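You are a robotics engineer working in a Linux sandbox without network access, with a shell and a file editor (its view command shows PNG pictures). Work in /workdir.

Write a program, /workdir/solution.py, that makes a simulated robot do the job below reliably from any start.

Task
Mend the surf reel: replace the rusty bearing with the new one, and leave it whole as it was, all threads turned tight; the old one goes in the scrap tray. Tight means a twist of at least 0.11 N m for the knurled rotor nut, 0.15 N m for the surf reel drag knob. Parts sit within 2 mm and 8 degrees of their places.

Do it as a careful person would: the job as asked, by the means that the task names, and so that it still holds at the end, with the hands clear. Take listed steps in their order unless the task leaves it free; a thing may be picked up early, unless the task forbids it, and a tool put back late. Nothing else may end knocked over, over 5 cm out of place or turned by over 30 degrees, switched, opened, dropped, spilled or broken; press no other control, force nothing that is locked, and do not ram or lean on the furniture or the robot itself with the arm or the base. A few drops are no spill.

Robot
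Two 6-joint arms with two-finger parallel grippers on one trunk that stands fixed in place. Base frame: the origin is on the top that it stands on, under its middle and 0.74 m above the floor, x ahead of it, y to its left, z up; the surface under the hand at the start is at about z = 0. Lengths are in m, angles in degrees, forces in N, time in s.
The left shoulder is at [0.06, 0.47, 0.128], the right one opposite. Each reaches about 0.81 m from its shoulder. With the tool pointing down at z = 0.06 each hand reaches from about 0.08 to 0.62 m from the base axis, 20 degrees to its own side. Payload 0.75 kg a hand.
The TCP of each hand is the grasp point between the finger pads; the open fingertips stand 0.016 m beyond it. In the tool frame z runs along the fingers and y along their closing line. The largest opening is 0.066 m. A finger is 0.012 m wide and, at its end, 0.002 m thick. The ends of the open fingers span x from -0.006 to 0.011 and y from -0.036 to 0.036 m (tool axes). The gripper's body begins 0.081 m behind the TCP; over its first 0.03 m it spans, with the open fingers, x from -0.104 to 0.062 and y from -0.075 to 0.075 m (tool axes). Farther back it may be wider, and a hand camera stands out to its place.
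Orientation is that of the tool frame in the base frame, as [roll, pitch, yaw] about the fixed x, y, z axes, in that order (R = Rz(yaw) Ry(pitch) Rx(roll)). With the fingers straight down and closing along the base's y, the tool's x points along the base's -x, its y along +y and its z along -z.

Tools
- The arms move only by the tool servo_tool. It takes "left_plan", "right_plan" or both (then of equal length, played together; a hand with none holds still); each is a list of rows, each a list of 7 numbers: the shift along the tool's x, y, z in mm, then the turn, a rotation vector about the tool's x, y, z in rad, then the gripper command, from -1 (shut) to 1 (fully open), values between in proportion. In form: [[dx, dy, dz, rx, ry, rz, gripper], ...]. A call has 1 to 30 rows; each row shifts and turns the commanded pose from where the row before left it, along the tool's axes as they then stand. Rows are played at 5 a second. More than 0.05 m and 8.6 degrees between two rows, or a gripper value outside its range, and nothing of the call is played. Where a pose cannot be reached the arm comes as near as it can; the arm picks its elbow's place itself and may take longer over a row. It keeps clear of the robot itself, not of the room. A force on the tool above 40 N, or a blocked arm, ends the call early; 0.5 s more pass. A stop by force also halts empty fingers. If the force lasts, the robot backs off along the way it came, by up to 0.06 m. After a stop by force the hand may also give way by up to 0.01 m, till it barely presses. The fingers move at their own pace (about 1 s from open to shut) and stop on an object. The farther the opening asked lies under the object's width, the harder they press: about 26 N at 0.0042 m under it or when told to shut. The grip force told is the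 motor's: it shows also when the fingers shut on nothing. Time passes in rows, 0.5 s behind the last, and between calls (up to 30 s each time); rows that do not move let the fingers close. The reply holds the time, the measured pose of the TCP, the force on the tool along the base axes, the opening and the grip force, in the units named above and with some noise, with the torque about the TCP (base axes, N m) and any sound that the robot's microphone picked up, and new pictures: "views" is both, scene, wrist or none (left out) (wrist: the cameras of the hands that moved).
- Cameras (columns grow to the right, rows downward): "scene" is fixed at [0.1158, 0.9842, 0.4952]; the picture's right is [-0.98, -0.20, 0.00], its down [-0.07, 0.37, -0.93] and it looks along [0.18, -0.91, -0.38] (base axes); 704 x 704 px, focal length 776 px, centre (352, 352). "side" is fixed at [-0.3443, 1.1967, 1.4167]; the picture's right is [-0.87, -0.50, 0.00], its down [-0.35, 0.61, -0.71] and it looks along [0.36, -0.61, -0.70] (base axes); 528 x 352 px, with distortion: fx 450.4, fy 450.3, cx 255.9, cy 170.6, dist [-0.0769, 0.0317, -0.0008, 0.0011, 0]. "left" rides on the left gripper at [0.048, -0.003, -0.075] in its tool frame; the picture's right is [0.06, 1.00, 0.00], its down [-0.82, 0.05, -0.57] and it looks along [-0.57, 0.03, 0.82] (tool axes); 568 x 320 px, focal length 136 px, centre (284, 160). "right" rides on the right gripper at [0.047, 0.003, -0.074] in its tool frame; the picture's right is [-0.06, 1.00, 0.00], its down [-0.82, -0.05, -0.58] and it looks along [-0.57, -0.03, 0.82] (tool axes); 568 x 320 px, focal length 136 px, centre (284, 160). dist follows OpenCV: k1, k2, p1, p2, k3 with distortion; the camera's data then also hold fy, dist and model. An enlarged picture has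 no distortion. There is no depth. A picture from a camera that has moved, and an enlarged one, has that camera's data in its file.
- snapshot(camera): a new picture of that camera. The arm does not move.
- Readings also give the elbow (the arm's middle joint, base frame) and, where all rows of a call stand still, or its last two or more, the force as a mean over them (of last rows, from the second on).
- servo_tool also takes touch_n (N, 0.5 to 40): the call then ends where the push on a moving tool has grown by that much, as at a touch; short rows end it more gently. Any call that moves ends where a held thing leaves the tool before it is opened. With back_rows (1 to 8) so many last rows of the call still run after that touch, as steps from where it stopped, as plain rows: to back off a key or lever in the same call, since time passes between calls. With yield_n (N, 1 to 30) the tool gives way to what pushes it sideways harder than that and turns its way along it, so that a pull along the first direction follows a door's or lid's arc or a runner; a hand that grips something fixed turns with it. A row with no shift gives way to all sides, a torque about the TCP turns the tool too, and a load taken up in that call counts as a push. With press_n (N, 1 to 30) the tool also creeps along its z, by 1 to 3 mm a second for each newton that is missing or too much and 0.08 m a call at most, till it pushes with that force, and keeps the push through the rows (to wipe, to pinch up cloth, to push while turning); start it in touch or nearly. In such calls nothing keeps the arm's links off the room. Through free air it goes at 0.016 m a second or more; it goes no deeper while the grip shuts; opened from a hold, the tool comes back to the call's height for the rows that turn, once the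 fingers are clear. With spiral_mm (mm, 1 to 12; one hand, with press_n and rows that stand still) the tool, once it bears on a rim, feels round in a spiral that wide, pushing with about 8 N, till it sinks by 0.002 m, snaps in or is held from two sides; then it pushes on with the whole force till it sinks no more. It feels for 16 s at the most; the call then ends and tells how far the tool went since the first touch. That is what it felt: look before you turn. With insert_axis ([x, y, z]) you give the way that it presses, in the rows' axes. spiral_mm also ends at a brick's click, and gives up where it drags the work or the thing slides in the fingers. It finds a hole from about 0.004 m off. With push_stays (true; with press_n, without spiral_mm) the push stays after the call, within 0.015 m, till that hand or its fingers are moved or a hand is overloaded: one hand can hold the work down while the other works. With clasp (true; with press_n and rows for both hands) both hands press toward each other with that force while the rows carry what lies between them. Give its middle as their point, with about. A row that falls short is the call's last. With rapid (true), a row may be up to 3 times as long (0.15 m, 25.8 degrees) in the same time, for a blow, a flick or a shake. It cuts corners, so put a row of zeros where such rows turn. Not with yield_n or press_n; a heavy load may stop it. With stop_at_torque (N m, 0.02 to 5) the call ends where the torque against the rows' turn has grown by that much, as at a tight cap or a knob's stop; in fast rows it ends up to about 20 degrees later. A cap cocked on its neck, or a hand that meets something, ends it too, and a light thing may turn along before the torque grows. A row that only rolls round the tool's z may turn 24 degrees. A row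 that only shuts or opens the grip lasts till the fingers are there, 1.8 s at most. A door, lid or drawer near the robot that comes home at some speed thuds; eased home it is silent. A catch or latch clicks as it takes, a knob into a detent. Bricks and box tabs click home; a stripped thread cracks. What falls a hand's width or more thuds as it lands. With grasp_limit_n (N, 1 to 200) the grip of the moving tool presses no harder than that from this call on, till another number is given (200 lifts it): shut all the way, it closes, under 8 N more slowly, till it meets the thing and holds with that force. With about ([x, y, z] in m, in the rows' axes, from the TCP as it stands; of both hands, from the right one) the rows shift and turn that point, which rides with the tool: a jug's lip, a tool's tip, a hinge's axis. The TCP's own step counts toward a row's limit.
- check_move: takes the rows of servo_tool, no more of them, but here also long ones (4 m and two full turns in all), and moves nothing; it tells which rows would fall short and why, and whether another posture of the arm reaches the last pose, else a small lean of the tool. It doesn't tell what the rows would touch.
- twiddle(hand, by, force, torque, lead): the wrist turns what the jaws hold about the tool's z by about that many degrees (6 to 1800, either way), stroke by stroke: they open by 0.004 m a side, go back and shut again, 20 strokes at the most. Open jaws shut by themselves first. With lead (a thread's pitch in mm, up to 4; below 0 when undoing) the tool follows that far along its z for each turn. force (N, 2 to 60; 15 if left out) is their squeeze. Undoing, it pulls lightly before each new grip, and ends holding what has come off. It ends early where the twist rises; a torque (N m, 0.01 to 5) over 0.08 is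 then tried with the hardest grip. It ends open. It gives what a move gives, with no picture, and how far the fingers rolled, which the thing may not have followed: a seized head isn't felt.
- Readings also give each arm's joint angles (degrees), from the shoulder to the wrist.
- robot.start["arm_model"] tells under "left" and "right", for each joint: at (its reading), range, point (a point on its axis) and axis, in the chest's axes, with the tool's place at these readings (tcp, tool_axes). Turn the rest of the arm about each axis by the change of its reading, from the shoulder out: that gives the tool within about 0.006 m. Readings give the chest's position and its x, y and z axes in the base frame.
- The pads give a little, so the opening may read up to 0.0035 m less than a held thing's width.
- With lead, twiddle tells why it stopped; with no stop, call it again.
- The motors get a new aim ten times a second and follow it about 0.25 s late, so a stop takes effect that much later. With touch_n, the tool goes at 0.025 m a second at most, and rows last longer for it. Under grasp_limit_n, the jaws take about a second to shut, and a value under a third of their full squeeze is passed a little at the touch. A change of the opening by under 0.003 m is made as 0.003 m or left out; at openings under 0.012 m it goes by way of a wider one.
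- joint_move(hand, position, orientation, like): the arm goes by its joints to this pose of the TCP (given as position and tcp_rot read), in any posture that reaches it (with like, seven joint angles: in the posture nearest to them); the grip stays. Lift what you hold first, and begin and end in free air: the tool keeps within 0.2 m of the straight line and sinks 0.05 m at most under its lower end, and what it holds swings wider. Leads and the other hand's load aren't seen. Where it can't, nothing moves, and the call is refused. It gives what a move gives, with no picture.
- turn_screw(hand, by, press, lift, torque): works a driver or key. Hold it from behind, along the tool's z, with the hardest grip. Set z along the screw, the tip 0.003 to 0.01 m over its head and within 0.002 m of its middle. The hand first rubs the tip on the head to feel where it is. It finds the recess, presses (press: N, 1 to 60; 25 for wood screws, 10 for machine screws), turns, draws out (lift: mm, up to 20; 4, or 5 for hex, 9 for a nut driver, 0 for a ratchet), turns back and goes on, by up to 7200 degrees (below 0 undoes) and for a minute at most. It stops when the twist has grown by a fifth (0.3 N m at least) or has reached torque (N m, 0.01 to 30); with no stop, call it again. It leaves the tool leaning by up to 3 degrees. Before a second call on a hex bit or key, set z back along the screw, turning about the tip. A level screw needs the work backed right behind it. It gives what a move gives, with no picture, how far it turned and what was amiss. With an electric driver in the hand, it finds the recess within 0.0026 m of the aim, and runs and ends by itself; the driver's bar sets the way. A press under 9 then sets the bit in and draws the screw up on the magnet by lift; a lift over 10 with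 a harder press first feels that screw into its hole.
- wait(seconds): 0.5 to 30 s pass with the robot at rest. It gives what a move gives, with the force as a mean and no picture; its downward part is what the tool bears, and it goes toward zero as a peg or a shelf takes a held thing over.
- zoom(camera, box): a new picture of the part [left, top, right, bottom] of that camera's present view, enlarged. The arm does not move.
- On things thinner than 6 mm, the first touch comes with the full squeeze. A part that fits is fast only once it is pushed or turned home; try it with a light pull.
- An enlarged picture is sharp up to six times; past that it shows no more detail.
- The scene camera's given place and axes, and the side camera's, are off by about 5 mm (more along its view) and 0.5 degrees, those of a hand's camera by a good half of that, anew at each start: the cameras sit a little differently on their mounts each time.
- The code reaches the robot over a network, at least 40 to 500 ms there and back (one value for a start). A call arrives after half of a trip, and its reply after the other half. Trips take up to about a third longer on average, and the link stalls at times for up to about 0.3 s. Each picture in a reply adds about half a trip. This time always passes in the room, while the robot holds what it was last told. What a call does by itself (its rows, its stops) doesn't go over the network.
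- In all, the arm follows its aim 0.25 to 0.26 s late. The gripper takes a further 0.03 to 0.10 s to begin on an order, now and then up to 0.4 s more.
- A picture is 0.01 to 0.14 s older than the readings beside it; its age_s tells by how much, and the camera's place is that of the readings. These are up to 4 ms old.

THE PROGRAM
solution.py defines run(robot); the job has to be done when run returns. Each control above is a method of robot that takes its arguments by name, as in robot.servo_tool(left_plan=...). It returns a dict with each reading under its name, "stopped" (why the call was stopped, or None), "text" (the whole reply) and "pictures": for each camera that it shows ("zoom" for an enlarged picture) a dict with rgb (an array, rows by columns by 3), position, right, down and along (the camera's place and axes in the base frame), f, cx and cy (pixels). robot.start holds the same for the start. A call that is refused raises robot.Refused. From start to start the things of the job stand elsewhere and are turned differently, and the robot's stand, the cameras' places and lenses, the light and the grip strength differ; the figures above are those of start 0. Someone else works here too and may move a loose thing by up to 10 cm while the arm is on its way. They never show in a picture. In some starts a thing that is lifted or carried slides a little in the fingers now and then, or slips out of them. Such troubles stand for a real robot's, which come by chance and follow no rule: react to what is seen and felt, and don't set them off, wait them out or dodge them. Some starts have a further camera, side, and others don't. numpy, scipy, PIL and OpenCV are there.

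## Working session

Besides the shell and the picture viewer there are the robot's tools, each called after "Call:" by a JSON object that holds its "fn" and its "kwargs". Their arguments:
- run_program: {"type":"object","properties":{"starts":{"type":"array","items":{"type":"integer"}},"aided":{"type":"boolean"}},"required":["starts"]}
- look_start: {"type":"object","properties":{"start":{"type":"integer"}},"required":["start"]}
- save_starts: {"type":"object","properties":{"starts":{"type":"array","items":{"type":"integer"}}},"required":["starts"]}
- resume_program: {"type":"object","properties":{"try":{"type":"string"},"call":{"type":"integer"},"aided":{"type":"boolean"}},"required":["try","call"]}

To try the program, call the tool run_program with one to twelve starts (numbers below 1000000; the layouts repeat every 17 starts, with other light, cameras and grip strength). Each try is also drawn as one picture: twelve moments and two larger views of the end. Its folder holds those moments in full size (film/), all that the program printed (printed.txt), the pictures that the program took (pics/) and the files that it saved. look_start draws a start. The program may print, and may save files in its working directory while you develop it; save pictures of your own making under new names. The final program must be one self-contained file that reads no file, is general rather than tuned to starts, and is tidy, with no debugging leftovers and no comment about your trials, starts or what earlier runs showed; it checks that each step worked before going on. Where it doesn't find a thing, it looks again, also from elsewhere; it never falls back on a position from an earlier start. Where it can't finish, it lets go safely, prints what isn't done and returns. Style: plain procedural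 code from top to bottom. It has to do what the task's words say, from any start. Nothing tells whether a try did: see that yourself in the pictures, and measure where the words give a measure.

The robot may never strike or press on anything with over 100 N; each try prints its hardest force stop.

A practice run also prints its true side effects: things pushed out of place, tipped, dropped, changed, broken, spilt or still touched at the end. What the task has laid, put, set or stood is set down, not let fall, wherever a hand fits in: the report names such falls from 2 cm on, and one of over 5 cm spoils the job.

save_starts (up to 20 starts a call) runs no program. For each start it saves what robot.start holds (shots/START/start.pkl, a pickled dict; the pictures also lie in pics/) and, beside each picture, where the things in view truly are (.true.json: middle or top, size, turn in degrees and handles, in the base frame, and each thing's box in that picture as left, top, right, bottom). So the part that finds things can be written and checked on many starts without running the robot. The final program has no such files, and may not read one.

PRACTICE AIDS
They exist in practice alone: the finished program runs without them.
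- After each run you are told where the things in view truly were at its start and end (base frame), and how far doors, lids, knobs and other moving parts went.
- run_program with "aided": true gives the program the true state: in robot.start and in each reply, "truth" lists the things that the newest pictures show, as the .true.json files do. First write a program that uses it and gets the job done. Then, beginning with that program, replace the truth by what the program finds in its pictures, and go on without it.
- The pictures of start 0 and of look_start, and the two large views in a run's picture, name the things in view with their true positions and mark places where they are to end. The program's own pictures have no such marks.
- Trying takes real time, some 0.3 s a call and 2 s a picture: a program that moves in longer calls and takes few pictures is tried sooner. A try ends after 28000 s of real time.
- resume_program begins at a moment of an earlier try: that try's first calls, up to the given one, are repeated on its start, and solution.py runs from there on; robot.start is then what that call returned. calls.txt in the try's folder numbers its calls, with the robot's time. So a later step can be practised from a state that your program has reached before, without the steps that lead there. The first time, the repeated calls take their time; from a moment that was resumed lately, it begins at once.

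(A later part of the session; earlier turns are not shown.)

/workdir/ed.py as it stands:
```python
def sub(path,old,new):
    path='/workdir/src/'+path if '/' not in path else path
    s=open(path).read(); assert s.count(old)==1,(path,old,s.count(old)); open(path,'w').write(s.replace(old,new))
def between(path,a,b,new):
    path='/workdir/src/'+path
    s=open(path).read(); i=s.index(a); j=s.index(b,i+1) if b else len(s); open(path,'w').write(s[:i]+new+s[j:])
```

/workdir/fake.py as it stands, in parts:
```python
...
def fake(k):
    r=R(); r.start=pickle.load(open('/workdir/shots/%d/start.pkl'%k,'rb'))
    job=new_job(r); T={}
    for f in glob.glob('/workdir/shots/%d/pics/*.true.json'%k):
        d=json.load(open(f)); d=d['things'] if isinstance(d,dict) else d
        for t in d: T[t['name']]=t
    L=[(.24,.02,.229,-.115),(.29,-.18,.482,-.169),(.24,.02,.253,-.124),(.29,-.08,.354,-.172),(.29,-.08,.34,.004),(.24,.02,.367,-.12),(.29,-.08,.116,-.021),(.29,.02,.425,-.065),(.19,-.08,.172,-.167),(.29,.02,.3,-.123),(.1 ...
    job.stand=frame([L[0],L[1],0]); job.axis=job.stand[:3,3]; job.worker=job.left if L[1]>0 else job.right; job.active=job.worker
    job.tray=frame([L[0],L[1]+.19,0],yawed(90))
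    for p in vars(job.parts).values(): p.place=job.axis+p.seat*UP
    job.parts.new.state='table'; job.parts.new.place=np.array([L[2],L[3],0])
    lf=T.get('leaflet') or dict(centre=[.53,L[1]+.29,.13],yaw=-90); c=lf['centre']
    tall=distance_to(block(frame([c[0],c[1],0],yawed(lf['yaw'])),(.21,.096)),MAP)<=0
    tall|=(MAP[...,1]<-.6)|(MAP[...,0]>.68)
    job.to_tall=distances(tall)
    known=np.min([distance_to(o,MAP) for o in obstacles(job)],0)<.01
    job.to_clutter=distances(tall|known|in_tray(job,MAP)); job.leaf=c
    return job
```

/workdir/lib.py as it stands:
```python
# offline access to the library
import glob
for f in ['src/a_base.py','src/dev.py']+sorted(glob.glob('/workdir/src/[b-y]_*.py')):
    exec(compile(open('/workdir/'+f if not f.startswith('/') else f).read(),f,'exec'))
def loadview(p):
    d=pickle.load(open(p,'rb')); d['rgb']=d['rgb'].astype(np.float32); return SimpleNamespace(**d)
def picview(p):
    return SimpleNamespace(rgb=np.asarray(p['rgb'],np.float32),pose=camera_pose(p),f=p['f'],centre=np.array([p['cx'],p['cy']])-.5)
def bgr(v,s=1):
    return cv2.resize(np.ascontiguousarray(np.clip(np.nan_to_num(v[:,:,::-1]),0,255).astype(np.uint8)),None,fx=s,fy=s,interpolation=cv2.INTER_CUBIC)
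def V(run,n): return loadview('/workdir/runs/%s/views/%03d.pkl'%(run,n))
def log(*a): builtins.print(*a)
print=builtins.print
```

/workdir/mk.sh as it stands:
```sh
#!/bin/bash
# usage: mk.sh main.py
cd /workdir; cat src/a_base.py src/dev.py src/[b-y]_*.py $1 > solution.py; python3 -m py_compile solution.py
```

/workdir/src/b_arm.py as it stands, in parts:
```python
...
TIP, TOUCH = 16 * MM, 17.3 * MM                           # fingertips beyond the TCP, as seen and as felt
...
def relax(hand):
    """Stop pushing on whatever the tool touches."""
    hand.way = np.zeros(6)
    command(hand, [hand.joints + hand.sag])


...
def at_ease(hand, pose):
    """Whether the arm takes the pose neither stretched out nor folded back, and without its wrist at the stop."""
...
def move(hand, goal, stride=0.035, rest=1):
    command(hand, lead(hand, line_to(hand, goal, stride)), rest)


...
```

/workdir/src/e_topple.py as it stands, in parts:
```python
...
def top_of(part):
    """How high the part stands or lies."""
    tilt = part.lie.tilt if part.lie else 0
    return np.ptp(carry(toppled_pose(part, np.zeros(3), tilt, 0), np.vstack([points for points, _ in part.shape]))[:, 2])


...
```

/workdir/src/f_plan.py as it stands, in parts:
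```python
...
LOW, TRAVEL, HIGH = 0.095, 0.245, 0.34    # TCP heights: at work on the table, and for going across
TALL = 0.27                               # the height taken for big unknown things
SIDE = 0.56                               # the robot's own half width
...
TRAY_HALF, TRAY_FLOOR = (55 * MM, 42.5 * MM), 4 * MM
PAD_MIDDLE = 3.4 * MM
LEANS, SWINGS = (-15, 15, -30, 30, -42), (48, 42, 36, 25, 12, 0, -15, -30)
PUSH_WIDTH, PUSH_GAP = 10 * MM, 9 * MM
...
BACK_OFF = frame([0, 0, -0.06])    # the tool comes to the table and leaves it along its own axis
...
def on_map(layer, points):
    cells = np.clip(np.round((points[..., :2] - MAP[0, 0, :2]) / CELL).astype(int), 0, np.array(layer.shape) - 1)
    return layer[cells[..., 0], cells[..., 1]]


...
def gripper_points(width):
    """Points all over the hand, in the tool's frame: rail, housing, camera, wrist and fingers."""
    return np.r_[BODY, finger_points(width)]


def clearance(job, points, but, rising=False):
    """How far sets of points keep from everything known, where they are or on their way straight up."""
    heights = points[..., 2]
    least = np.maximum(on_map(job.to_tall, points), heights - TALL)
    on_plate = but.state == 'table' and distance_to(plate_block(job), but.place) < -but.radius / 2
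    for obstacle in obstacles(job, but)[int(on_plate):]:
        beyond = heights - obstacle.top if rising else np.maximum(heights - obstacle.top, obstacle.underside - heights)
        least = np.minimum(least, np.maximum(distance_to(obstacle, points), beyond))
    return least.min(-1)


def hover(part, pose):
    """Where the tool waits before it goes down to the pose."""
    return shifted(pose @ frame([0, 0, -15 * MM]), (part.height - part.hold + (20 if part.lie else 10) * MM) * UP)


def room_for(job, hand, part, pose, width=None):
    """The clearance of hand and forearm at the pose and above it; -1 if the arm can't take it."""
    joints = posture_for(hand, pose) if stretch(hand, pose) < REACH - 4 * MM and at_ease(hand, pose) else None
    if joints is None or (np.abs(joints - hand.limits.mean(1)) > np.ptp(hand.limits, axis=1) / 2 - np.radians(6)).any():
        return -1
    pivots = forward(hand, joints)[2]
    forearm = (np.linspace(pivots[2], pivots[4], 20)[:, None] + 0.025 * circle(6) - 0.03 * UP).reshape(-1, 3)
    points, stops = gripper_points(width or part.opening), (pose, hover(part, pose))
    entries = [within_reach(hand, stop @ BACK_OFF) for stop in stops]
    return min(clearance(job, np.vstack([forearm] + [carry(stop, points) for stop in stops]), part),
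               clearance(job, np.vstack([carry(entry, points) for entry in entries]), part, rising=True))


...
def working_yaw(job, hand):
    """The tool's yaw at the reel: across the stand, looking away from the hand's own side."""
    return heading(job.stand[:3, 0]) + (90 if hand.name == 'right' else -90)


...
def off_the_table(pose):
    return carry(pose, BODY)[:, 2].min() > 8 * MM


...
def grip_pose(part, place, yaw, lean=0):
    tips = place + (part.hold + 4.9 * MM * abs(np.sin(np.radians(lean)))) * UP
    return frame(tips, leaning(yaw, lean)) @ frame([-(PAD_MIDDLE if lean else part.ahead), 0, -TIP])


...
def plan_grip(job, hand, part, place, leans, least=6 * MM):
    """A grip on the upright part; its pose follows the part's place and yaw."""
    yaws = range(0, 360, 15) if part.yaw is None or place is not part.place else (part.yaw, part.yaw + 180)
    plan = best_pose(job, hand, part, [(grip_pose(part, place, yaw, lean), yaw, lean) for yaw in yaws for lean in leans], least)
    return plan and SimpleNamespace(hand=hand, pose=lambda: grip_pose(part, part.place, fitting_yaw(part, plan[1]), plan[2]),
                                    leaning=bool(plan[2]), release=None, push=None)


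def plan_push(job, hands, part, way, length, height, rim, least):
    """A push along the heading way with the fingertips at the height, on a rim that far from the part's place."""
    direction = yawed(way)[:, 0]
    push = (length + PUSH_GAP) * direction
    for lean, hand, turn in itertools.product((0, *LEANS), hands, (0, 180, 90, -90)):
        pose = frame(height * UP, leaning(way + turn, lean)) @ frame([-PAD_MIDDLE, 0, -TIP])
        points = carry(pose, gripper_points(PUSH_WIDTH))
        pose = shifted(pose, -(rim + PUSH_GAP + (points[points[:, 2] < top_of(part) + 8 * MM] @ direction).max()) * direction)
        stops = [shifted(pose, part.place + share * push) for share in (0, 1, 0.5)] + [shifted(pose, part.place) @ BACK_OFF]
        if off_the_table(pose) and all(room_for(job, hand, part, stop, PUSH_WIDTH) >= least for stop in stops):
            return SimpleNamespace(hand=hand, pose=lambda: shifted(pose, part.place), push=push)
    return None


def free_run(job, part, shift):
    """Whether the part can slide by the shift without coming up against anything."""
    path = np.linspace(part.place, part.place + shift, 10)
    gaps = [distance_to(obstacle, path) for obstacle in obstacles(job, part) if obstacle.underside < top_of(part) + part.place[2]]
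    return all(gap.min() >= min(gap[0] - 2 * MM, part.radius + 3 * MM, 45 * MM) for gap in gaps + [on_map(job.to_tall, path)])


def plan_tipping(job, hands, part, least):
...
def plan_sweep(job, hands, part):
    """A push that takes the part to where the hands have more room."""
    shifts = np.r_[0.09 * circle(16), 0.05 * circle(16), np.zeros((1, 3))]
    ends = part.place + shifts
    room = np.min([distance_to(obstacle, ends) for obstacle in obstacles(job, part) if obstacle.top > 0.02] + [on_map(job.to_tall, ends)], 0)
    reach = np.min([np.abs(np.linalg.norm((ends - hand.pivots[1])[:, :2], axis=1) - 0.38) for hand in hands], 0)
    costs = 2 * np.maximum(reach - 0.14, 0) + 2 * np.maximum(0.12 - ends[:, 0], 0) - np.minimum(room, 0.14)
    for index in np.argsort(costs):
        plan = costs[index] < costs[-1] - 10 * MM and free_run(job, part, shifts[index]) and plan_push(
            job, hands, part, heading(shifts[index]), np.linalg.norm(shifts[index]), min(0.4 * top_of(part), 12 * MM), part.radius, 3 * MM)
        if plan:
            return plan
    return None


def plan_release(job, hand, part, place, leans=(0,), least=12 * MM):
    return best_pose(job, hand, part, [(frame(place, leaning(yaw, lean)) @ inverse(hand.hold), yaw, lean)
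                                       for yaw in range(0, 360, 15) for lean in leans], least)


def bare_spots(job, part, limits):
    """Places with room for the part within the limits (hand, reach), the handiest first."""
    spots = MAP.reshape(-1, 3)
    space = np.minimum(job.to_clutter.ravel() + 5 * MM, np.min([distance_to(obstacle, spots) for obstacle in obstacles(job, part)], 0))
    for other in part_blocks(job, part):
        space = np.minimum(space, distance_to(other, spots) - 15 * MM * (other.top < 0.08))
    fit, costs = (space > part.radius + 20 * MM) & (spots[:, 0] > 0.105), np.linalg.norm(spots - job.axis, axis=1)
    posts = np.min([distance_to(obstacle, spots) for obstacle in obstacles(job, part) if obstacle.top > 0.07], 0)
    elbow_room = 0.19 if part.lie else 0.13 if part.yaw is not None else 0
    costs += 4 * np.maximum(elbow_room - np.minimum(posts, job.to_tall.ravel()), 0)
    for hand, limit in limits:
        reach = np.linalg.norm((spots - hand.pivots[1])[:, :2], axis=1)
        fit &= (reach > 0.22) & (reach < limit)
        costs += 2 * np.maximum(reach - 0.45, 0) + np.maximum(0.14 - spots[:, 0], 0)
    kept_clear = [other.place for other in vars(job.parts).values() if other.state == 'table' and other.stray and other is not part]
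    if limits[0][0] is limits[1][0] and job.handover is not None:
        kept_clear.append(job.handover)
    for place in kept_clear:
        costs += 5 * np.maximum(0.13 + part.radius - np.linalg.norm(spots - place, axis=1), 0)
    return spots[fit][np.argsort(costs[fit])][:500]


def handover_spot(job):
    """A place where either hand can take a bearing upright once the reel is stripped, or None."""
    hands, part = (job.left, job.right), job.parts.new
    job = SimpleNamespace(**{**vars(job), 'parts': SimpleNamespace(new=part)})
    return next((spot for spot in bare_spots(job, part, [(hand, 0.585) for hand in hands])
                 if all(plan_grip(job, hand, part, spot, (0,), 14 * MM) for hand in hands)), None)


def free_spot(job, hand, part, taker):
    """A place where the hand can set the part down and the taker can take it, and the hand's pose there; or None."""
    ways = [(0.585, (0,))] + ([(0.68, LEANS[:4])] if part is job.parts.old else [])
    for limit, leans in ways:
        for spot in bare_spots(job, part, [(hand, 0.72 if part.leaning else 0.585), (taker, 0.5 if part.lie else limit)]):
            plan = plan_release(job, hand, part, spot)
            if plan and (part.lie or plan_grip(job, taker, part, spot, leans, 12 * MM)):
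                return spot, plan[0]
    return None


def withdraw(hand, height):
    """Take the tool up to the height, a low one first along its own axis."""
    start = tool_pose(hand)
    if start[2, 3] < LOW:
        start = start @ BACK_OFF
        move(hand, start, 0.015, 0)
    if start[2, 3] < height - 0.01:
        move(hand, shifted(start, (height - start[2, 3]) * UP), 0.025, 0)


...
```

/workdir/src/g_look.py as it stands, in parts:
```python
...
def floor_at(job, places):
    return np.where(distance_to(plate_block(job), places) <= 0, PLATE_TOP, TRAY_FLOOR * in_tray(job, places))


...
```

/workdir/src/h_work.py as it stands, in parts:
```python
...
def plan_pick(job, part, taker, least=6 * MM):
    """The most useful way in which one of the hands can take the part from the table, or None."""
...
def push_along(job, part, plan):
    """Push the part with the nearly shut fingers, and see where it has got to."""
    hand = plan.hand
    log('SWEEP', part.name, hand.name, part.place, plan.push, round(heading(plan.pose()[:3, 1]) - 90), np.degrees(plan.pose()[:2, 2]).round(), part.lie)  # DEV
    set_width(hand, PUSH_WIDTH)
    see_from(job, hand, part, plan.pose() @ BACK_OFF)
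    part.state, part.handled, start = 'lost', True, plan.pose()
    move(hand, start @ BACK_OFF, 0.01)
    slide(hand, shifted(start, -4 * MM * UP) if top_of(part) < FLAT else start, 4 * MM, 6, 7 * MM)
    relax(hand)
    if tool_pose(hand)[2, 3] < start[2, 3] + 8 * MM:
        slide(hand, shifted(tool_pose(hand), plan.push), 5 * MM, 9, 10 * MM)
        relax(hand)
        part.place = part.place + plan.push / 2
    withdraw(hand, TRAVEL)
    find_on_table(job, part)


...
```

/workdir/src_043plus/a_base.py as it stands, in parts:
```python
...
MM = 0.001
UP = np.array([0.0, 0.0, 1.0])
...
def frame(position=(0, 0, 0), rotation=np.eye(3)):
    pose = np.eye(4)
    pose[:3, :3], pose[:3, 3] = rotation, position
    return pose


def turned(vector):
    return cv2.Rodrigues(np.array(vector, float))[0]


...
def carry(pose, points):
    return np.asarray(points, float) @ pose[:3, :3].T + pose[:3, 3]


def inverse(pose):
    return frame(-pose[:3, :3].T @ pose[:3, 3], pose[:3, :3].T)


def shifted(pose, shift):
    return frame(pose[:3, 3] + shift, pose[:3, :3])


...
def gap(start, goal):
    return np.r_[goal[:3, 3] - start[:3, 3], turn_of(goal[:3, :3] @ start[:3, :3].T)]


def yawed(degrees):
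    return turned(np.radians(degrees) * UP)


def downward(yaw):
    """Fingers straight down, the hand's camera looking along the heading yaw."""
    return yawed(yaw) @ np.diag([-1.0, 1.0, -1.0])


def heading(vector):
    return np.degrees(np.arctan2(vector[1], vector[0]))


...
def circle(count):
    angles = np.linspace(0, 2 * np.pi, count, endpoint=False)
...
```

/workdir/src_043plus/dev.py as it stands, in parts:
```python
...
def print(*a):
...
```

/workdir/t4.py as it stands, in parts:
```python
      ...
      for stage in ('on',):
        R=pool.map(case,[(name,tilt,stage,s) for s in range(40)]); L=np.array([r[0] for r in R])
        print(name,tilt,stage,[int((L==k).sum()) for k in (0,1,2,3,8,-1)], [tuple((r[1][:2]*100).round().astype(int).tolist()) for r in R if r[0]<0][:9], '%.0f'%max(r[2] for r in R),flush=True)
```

View /workdir/m.png

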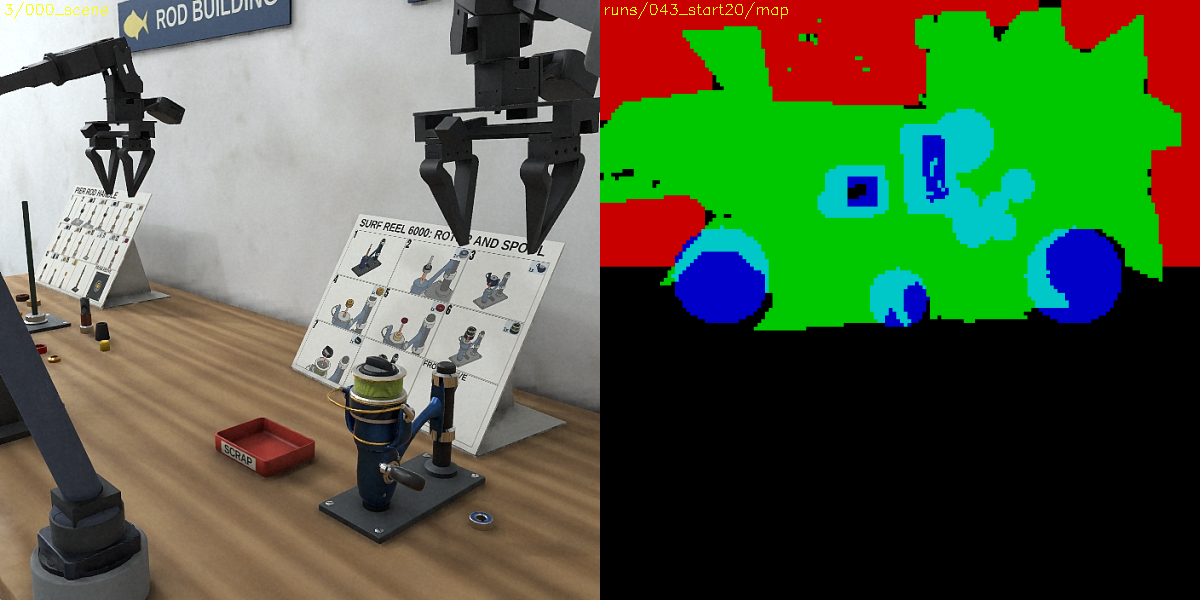

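```bash
cd /workdir; cat > e.py <<'EOF'
from ed import *
sub('f_plan.py','''def room_for(job, hand, part, pose, width=None):
    """The clearance of hand and forearm at the pose and above it; -1 if the arm can't take it."""''','''def room_for(job, hand, part, pose, pushing=False):
    """The clearance of hand and forearm at the pose and on the way to it; -1 if the arm can't take it."""''')
sub('f_plan.py',"points, stops = gripper_points(width or part.opening), (pose, hover(part, pose))","points = gripper_points(PUSH_WIDTH if pushing else part.opening)\n    stops = pose, pose @ BACK_OFF if pushing else hover(part, pose)")
between('f_plan.py',"def plan_push(","def free_run(",'''def plan_push(job, hands, part, way, length, height, rim, least):
    """A push along the heading way with the fingertips at the height, on a rim that far from the part's place."""
    direction, points, top = yawed(way)[:, 0], gripper_points(PUSH_WIDTH), top_of(part)
    push, poses = (length + PUSH_GAP) * direction, []
    for lean in np.radians([0, 15, 30, 42]):
        for turn, axis in itertools.product((0, 180, 90, -90, 45, -45, 135, -135), circle(12 if lean else 1)):
            pose = frame(height * UP, turned(lean * axis) @ downward(way + turn)) @ frame([-PAD_MIDDLE, 0, -TIP])
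            placed = carry(pose, points)
            if off_the_table(pose):
                poses.append(shifted(pose, -(rim + PUSH_GAP + (placed[placed[:, 2] < top + 8 * MM] @ direction).max()) * direction))
    for share, some in ((0, points[::7]), (1, points[::7]), (0.25, points), (0.5, points), (0.75, points), (1, points)):
        if poses:
            rooms = clearance(job, np.array([carry(pose, some) for pose in poses]) + part.place + share * push, part)
            poses = list(itertools.compress(poses, rooms >= least))
    for pose, hand in itertools.product(poses, hands):
        if at_ease(hand, shifted(pose, part.place + push)) and room_for(job, hand, part, shifted(pose, part.place), True) >= least:
            return SimpleNamespace(hand=hand, pose=lambda: shifted(pose, part.place), push=push)
    return None


''')
sub('f_plan.py',"min(gap[0] - 2 * MM, part.radius + 3 * MM, 45 * MM)","min(gap[0] - 2 * MM, part.radius - 1 * MM, 45 * MM)")
sub('f_plan.py',"np.r_[0.09 * circle(16), 0.05 * circle(16), np.zeros((1, 3))]","np.r_[0.09 * circle(16), 0.045 * circle(16), np.zeros((1, 3))]")
sub('h_work.py',"""        relax(hand)
        part.place = part.place + plan.push / 2
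""","""        relax(hand)
        move(hand, shifted(start, 2 * MM * UP), 0.015)
        part.place = part.place + plan.push / 2
""")
EOF
python3 e.py; sed -i "s/for s in range(40)/for s in range(30)/" t4.py; time timeout 560 python3 t4.py
```

```text
spool 0 on [24, 0, 0, 0, 3, 3] [(-5, -4), (-5, -4), (-6, -3)] 1
spool 180 on [24, 0, 0, 0, 2, 4] [(-5, -4), (-8, -4), (9, 7), (-6, -3)] 4
spool 92 on [19, 3, 0, 0, 3, 5] [(-5, -4), (-5, -4), (-8, -4), (9, 7), (-6, -3)] 2
knob 0 on [24, 0, 0, 0, 0, 6] [(-11, -6), (5, 3), (-8, -4), (9, 7), (5, 4), (9, 4)] 4
knob 147 on [21, 1, 0, 0, 1, 7] [(-11, -6), (5, 3), (-8, -4), (12, 11), (9, 7), (5, 4), (9, 4)] 2
nut 0 on [22, 0, 0, 0, 2, 6] [(3, 12), (9, 7), (1, 12), (9, 4), (-4, -1), (-6, -3)] 1
nut 90 on [19, 2, 0, 0, 1, 8] [(7, 3), (10, -3), (-8, -4), (9, 7), (1, 12), (9, 4), (-4, -1), (-6, -3)] 1
washer 0 on [21, 0, 0, 0, 3, 6] [(-1, 6), (3, -2), (9, 7), (9, 4), (-4, -1), (-6, -3)] 1
rotor 0 on [23, 3, 0, 0, 1, 3] [(4, -5), (9, 7), (-6, -3)] 1
rotor 93 on [14, 2, 1, 1, 0, 12] [(4, -5), (-5, 9), (-5, -4), (-8, -4), (9, 7), (6, 6), (6, 9), (-10, 6), (-6, 6)] 3
real	1m21.027s
user	2m30.957s
sys	0m2.882s
```

```bash
cd /workdir; cat > t.py <<'EOF'
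exec(open('fake.py').read())
for k,name,rel in ((3,'nut',(9,7)),(0,'nut',(9,4)),(3,'nut',(1,12)),(3,'nut',(-6,-3)),(0,'nut',(-4,-1))):
    job=fake(k); job.parts.new.state='gone'
    for n in ('knob','spool','washer','nut'): getattr(job.parts,n).state='gone'
    p=getattr(job.parts,name); p.state='table'; p.place=job.axis+[rel[0]/100,rel[1]/100,0]; p.place[2]=floor_at(job,p.place[None])[0]
    hands=(job.right,job.left); s=''
    for way in range(0,360,30):
        sh=.045*yawed(way)[:,0]
        s+=' %d:%s%s'%(way,'F' if free_run(job,p,sh) else '-','P' if plan_push(job,hands,p,way,.045,.004,p.radius,.003) else 'p' if plan_push(job,hands,p,way,.045,.004,p.radius,0) else '-')
    print(k,rel,bool(plan_pick(job,p,job.worker,.003)),bool(plan_sweep(job,hands,p)),s,flush=True)
EOF
python3 t.py
```

```text
3 (9, 7) False False  0:F- 30:F- 60:F- 90:F- 120:F- 150:F- 180:F- 210:-- 240:-- 270:-- 300:-- 330:--
0 (9, 4) False False  0:F- 30:F- 60:F- 90:F- 120:F- 150:F- 180:F- 210:-- 240:-- 270:-- 300:-- 330:--
3 (1, 12) False False  0:Fp 30:-- 60:-p 90:-- 120:-- 150:-- 180:Fp 210:F- 240:F- 270:F- 300:F- 330:F-
3 (-6, -3) True True  0:-- 30:-- 60:-p 90:FP 120:Fp 150:F- 180:F- 210:F- 240:F- 270:Fp 300:-P 330:-p
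0 (-4, -1) False False  0:-- 30:-- 60:-- 90:F- 120:F- 150:F- 180:F- 210:F- 240:F- 270:F- 300:F- 330:--
```

```bash
cd /workdir; cat > t1.py <<'EOF'
import pickle,numpy as np
c=pickle.load(open('shots/3/start.pkl','rb'))['pictures']['scene']
def ray(u,v):
    u,v=u*704/600,v*704/600
    return np.array(c['along'])+np.array(c['right'])*(u-c['cx'])/c['f']+np.array(c['down'])*(v-c['cy'])/c['f']
P=np.array(c['position'])
for a,b in (((478,455),(563,242)),((291,368),(359,214))):
    r=ray(*a); f=P-r*P[2]/r[2]; r=ray(*b); t=P+r*(f[1]-P[1])/r[1]; print(f.round(3),t.round(3),(t[0]-f[0])/t[2])
EOF
python3 t1.py
cat > e.py <<'EOF'
from ed import *
sub('f_plan.py',"TALL = 0.27                               # the height taken for big unknown things","TALL, SLANT = 0.27, [0.35, 0, 0]          # big unknown things are taken to be as high as the leaflet and to lean back as it does")
sub('f_plan.py',"least = np.maximum(on_map(job.to_tall, points), heights - TALL)","least = np.maximum(on_map(job.to_tall, points - heights[..., None] * SLANT), heights - TALL)")
EOF
python3 e.py; python3 t.py;  time timeout 500 python3 t4.py
```

```text
[ 0.502 -0.061  0.   ] [ 0.683 -0.061  0.266] 0.6799023908271742
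[0.553 0.372 0.   ] [0.726 0.372 0.269] 0.6438378093707205
3 (9, 7) True False  0:Fp 30:F- 60:F- 90:F- 120:F- 150:F- 180:F- 210:-- 240:-p 270:-p 300:-p 330:-p
0 (9, 4) False False  0:F- 30:F- 60:F- 90:F- 120:F- 150:F- 180:F- 210:-- 240:-- 270:-- 300:-p 330:-p
3 (1, 12) False False  0:Fp 30:-- 60:-p 90:-- 120:-- 150:-- 180:Fp 210:F- 240:F- 270:F- 300:F- 330:F-
3 (-6, -3) True True  0:-- 30:-- 60:-p 90:FP 120:Fp 150:F- 180:F- 210:F- 240:F- 270:Fp 300:-P 330:-p
0 (-4, -1) False False  0:-- 30:-- 60:-- 90:F- 120:F- 150:F- 180:F- 210:F- 240:F- 270:F- 300:F- 330:--
spool 0 on [26, 0, 0, 0, 1, 3] [(-5, -4), (-5, -4), (-6, -3)] 1
spool 180 on [25, 0, 0, 0, 1, 4] [(-5, -4), (-8, -4), (9, 7), (-6, -3)] 5
spool 92 on [21, 2, 0, 0, 2, 5] [(-5, -4), (-5, -4), (-8, -4), (9, 7), (-6, -3)] 3
knob 0 on [24, 0, 0, 0, 0, 6] [(-11, -6), (5, 3), (-8, -4), (9, 7), (5, 4), (9, 4)] 5
knob 147 on [23, 1, 0, 0, 0, 6] [(-11, -6), (5, 3), (-8, -4), (9, 7), (5, 4), (9, 4)] 3
nut 0 on [23, 0, 0, 0, 3, 4] [(9, 7), (9, 4), (-4, -1), (-6, -3)] 1
nut 90 on [20, 2, 0, 0, 0, 8] [(7, 3), (10, -3), (-8, -4), (9, 7), (1, 12), (9, 4), (-4, -1), (-6, -3)] 2
washer 0 on [21, 0, 0, 0, 3, 6] [(-1, 6), (3, -2), (9, 7), (9, 4), (-4, -1), (-6, -3)] 1
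rotor 0 on [24, 3, 0, 0, 1, 2] [(4, -5), (-6, -3)] 1
rotor 93 on [14, 2, 1, 1, 0, 12] [(4, -5), (-5, 9), (-5, -4), (-8, -4), (9, 7), (6, 6), (6, 9), (-10, 6), (-6, 6)] 3
real	1m26.086s
user	2m39.230s
sys	0m3.569s
```

```bash
cd /workdir; sed -i 's/TALL, SLANT = 0.27, \[0.35, 0, 0\] /TALL, SLANT = 0.27, [0.5, 0, 0]  /' src/f_plan.py; sed -i "s/dict(centre=\[.53,L\[1\]+.29,.13\]/dict(centre=[L[0]+.3,L[1]+.29,.13]/" fake.py; cat > t.py <<'EOF'
exec(open('fake.py').read())
for k in range(17):
    job=fake(k); P=job.parts; job.handover=handover_spot(job); h=job.worker; s=''
    for p in (P.knob,P.spool,P.washer,P.nut,P.rotor):
        p.state='held'; p.yaw=0 if p in (P.knob,P.rotor) else None
        pose=grip_pose(p,p.place,working_yaw(job,h)); h.hold=inverse(pose)@frame(p.place,downward(working_yaw(job,h)))
        ok=at_ease(h,pose) and at_ease(h,frame(job.axis+.225*UP,pose[:3,:3]))
        f=free_spot(job,h,p,h); p.state='table'; p.place=f[0]; p.stray=False; p.yaw=None if p.yaw is None else heading(f[1][:3,1])-90
        s+=' %s(%.2f,%.2f)'%('' if ok else '!',*f[0][:2])
    pl=plan_pick(job,P.new,h); P.old.state='held'
    t=[bool(plan_release(job,x,P.old,job.tray[:3,3]+TRAY_FLOOR*UP,(0,-15,15),6*MM)) if setattr(x,'hold',h.hold) is None else 0 for x in (job.right,job.left)]
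    print(k,h.name[0],s,pl and (pl.hand.name[0],pl.leaning),None if job.handover is None else job.handover[:2],t,flush=True)
EOF
python3 t.py; ./mk.sh y2.py
```

```text
0 l  (0.14,0.19) (0.34,0.13) (0.33,0.21) (0.15,0.26) (0.25,0.35) ('r', True) [0.14 0.04] [False, True]
1 r  (0.40,-0.33) (0.16,-0.19) (0.32,-0.30) (0.29,-0.35) (0.50,-0.38) ('r', True) [ 0.16 -0.03] [True, True]
2 l  (0.14,0.19) (0.34,0.13) (0.33,0.21) (0.15,0.26) (0.25,0.35) ('r', False) [0.14 0.04] [False, True]
3 r  (0.29,-0.31) (0.17,-0.20) (0.23,-0.25) (0.18,-0.28) (0.41,-0.35) ('r', False) [ 0.19 -0.04] [True, True]
4 r  (0.40,-0.23) (0.31,-0.21) (0.16,-0.18) (0.22,-0.24) (0.29,-0.33) ('r', False) [ 0.19 -0.04] [True, True]
5 l  (0.14,0.19) (0.34,0.13) (0.33,0.21) (0.39,0.19) (0.25,0.35) ('r', False) [0.14 0.04] [False, True]
6 r  (0.40,-0.23) (0.31,-0.21) (0.16,-0.18) (0.22,-0.24) (0.29,-0.33) ('r', False) [ 0.19 -0.04] [True, True]
7 l  (0.18,0.17) (0.18,0.26) (0.12,0.14) (0.36,0.30) (0.27,0.36) ('r', False) [0.18 0.02] [False, True]
8 r  (0.31,-0.23) (0.38,-0.17) (0.26,-0.28) (0.23,-0.33) (0.36,-0.33) ('r', True) [0.14 0.01] [True, True]
9 l  (0.18,0.17) (0.40,0.18) (0.20,0.24) (0.38,0.26) (0.29,0.35) ('r', False) [0.18 0.02] [False, True]
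10 r  (0.33,-0.23) (0.39,-0.16) (0.30,-0.17) (0.31,-0.30) (0.43,-0.28) ('r', False) [0.14 0.01] [True, True]
11 r  (0.40,-0.18) (0.33,-0.24) (0.34,-0.15) (0.25,-0.26) (0.45,-0.28) ('r', True) [ 0.18 -0.03] [False, True]
12 r  (0.35,-0.23) (0.26,-0.21) (0.38,-0.17) (0.17,-0.24) (0.24,-0.33) ('r', False) [ 0.14 -0.02] [True, True]
13 r  (0.32,-0.25) (0.23,-0.24) (0.31,-0.18) (0.37,-0.17) (0.26,-0.36) ('r', True) [ 0.15 -0.03] [True, True]Traceback (most recent call last):
  File "/workdir/t.py", line 8, in <module>
    f=free_spot(job,h,p,h); p.state='table'; p.place=f[0]; p.stray=False; p.yaw=None if p.yaw is None else heading(f[1][:3,1])-90
                                                     ~^^^
TypeError: 'NoneType' object is not subscriptable
```

```bash
cd /workdir; cat > t.py <<'EOF'
exec(open('fake.py').read())
for k,w in ((14,'left'),(14,'right'),(15,'left'),(15,'right'),(16,'right')):
    job=fake(k); P=job.parts; job.worker=job.active=getattr(job,w); job.handover=handover_spot(job); h=job.worker; s=''
    for p in (P.knob,P.spool,P.washer,P.nut,P.rotor):
        p.state='held'; p.yaw=0 if p in (P.knob,P.rotor) else None
        pose=grip_pose(p,p.place,working_yaw(job,h)); h.hold=inverse(pose)@frame(p.place,downward(working_yaw(job,h)))
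        ok=at_ease(h,pose) and at_ease(h,frame(job.axis+.225*UP,pose[:3,:3]))
        f=free_spot(job,h,p,h)
        if not f:
            sp=bare_spots(job,p,[(h,.585),(h,.585)]); s+=' NONE %s %d'%(p.name,len(sp)); print(sp[:5], [bool(plan_release(job,h,p,q)) for q in sp[:5]]); continue
        p.state='table'; p.place=f[0]; p.stray=False; p.yaw=None if p.yaw is None else heading(f[1][:3,1])-90
        s+=' %s(%.2f,%.2f)'%('' if ok else '!',*f[0][:2])
    pl=plan_pick(job,P.new,h); P.old.state='held'
    t=[bool(plan_release(job,x,P.old,job.tray[:3,3]+TRAY_FLOOR*UP,(0,-15,15),6*MM)) if setattr(x,'hold',h.hold) is None else 0 for x in (job.right,job.left)]
    print(k,h.name[0],s,pl and (pl.hand.name[0],pl.leaning),None if job.handover is None else job.handover[:2],t,job.leaf,flush=True)
EOF
python3 t.py; grep -h "^stand \[" runs/04*_start{14,15,31}/log.txt runs/039*_start{14,15}/log.txt 2>/dev/null
```

```text
[[0.57 0.31 0.  ]
 [0.57 0.3  0.  ]
 [0.58 0.3  0.  ]
 [0.57 0.29 0.  ]
 [0.58 0.31 0.  ]] [False, False, False, False, False]
14 l  (0.11,0.12) (0.25,0.32) (0.28,0.41) (0.40,0.01) NONE rotor 108 ('r', False) [ 0.26 -0.07] [False, True] [0.402, 0.313, 0.133]
14 r  (0.26,-0.22) (0.39,-0.17) (0.33,-0.22) (0.22,-0.29) (0.32,-0.33) ('r', False) [ 0.26 -0.07] [False, True] [0.402, 0.313, 0.133]
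15 l  (0.28,0.14) (0.37,0.15) (0.11,0.12) (0.22,0.31) (0.46,0.06) ('r', False) [ 0.26 -0.07] [False, True] [0.414, 0.419, 0.133]
15 r  (0.38,-0.16) (0.34,-0.24) (0.28,-0.29) (0.42,-0.22) (0.36,-0.36) ('r', False) [ 0.26 -0.07] [False, True] [0.414, 0.419, 0.133]
16 r  (0.30,-0.18) (0.21,-0.16) (0.33,-0.12) (0.37,-0.17) (0.32,-0.29) ('r', False) [0.15 0.06] [True, True] [0.439, 0.343, 0.133]
stand [0.1817 0.0142 0.    ] 7.141541227379866 right [ 0.64 -1.41  2.78 -1.25 -0.02  0.26]
stand [0.1811 0.0161 0.    ] 0.5063494323007327 right [ 1.78 -0.02  0.2  -4.93  1.15 -0.81]
stand [0.1813 0.0144 0.    ] 7.199429119725017 right [ 0.65 -1.48  2.97 -1.16 -0.04  0.08]
stand [0.1813 0.0144 0.    ] 7.209325859816127 right [ 0.68 -1.35  2.81 -1.25  0.06  0.3 ]
```

```bash
cd /workdir; cat > e.py <<'EOF'
from ed import *
sub('f_plan.py',"def bare_spots(job, part, limits):","def bare_spots(job, part, limits, margin=20 * MM):")
sub('f_plan.py',"(space > part.radius + 20 * MM)","(space > part.radius + margin)")
between('f_plan.py',"    ways = [(0.585, (0,))]","def withdraw",'''    ways = [(0.585, (0,), 20 * MM), (0.68, LEANS[:4], 20 * MM), (0.585, (0,), 8 * MM)]
    for limit, leans, margin in ways if part is job.parts.old else ways[::2]:
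        for spot in bare_spots(job, part, [(hand, 0.72 if part.leaning else 0.585), (taker, 0.5 if part.lie else limit)], margin):
            plan = plan_release(job, hand, part, spot, least=min(margin, 12 * MM))
            if plan and (part.lie or plan_grip(job, taker, part, spot, leans, min(margin, 12 * MM))):
                return spot, plan[0]
    return None


''')
EOF
python3 e.py; python3 t.py | head -8; ./mk.sh y2.py
```

```text
[[0.57 0.31 0.  ]
 [0.57 0.3  0.  ]
 [0.58 0.3  0.  ]
 [0.57 0.29 0.  ]
 [0.58 0.31 0.  ]] [False, False, False, False, False]
14 l  (0.11,0.12) (0.25,0.32) (0.28,0.41) (0.40,0.01) NONE rotor 108 ('r', False) [ 0.26 -0.07] [False, True] [0.402, 0.313, 0.133]
14 r  (0.26,-0.22) (0.39,-0.17) (0.33,-0.22) (0.22,-0.29) (0.32,-0.33) ('r', False) [ 0.26 -0.07] [False, True] [0.402, 0.313, 0.133]
15 l  (0.28,0.14) (0.37,0.15) (0.11,0.12) (0.22,0.31) (0.46,0.06) ('r', False) [ 0.26 -0.07] [False, True] [0.414, 0.419, 0.133]Traceback (most recent call last):
  File "/workdir/t.py", line 15, in <module>
    print(k,h.name[0],s,pl and (pl.hand.name[0],pl.leaning),None if job.handover is None else job.handover[:2],t,job.leaf,flush=True)
    ~~~~~^^^^^^^^^^^^^^^^^^^^^^^^^^^^^^^^^^^^^^^^^^^^^^^^^^^^^^^^^^^^^^^^^^^^^^^^^^^^^^^^^^^^^^^^^^^^^^^^^^^^^^^^^^^^^^^^^^^^^^^^^^^^
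BrokenPipeError: [Errno 32] Broken pipe
Exception ignored on flushing sys.stdout:
BrokenPipeError: [Errno 32] Broken pipe
```

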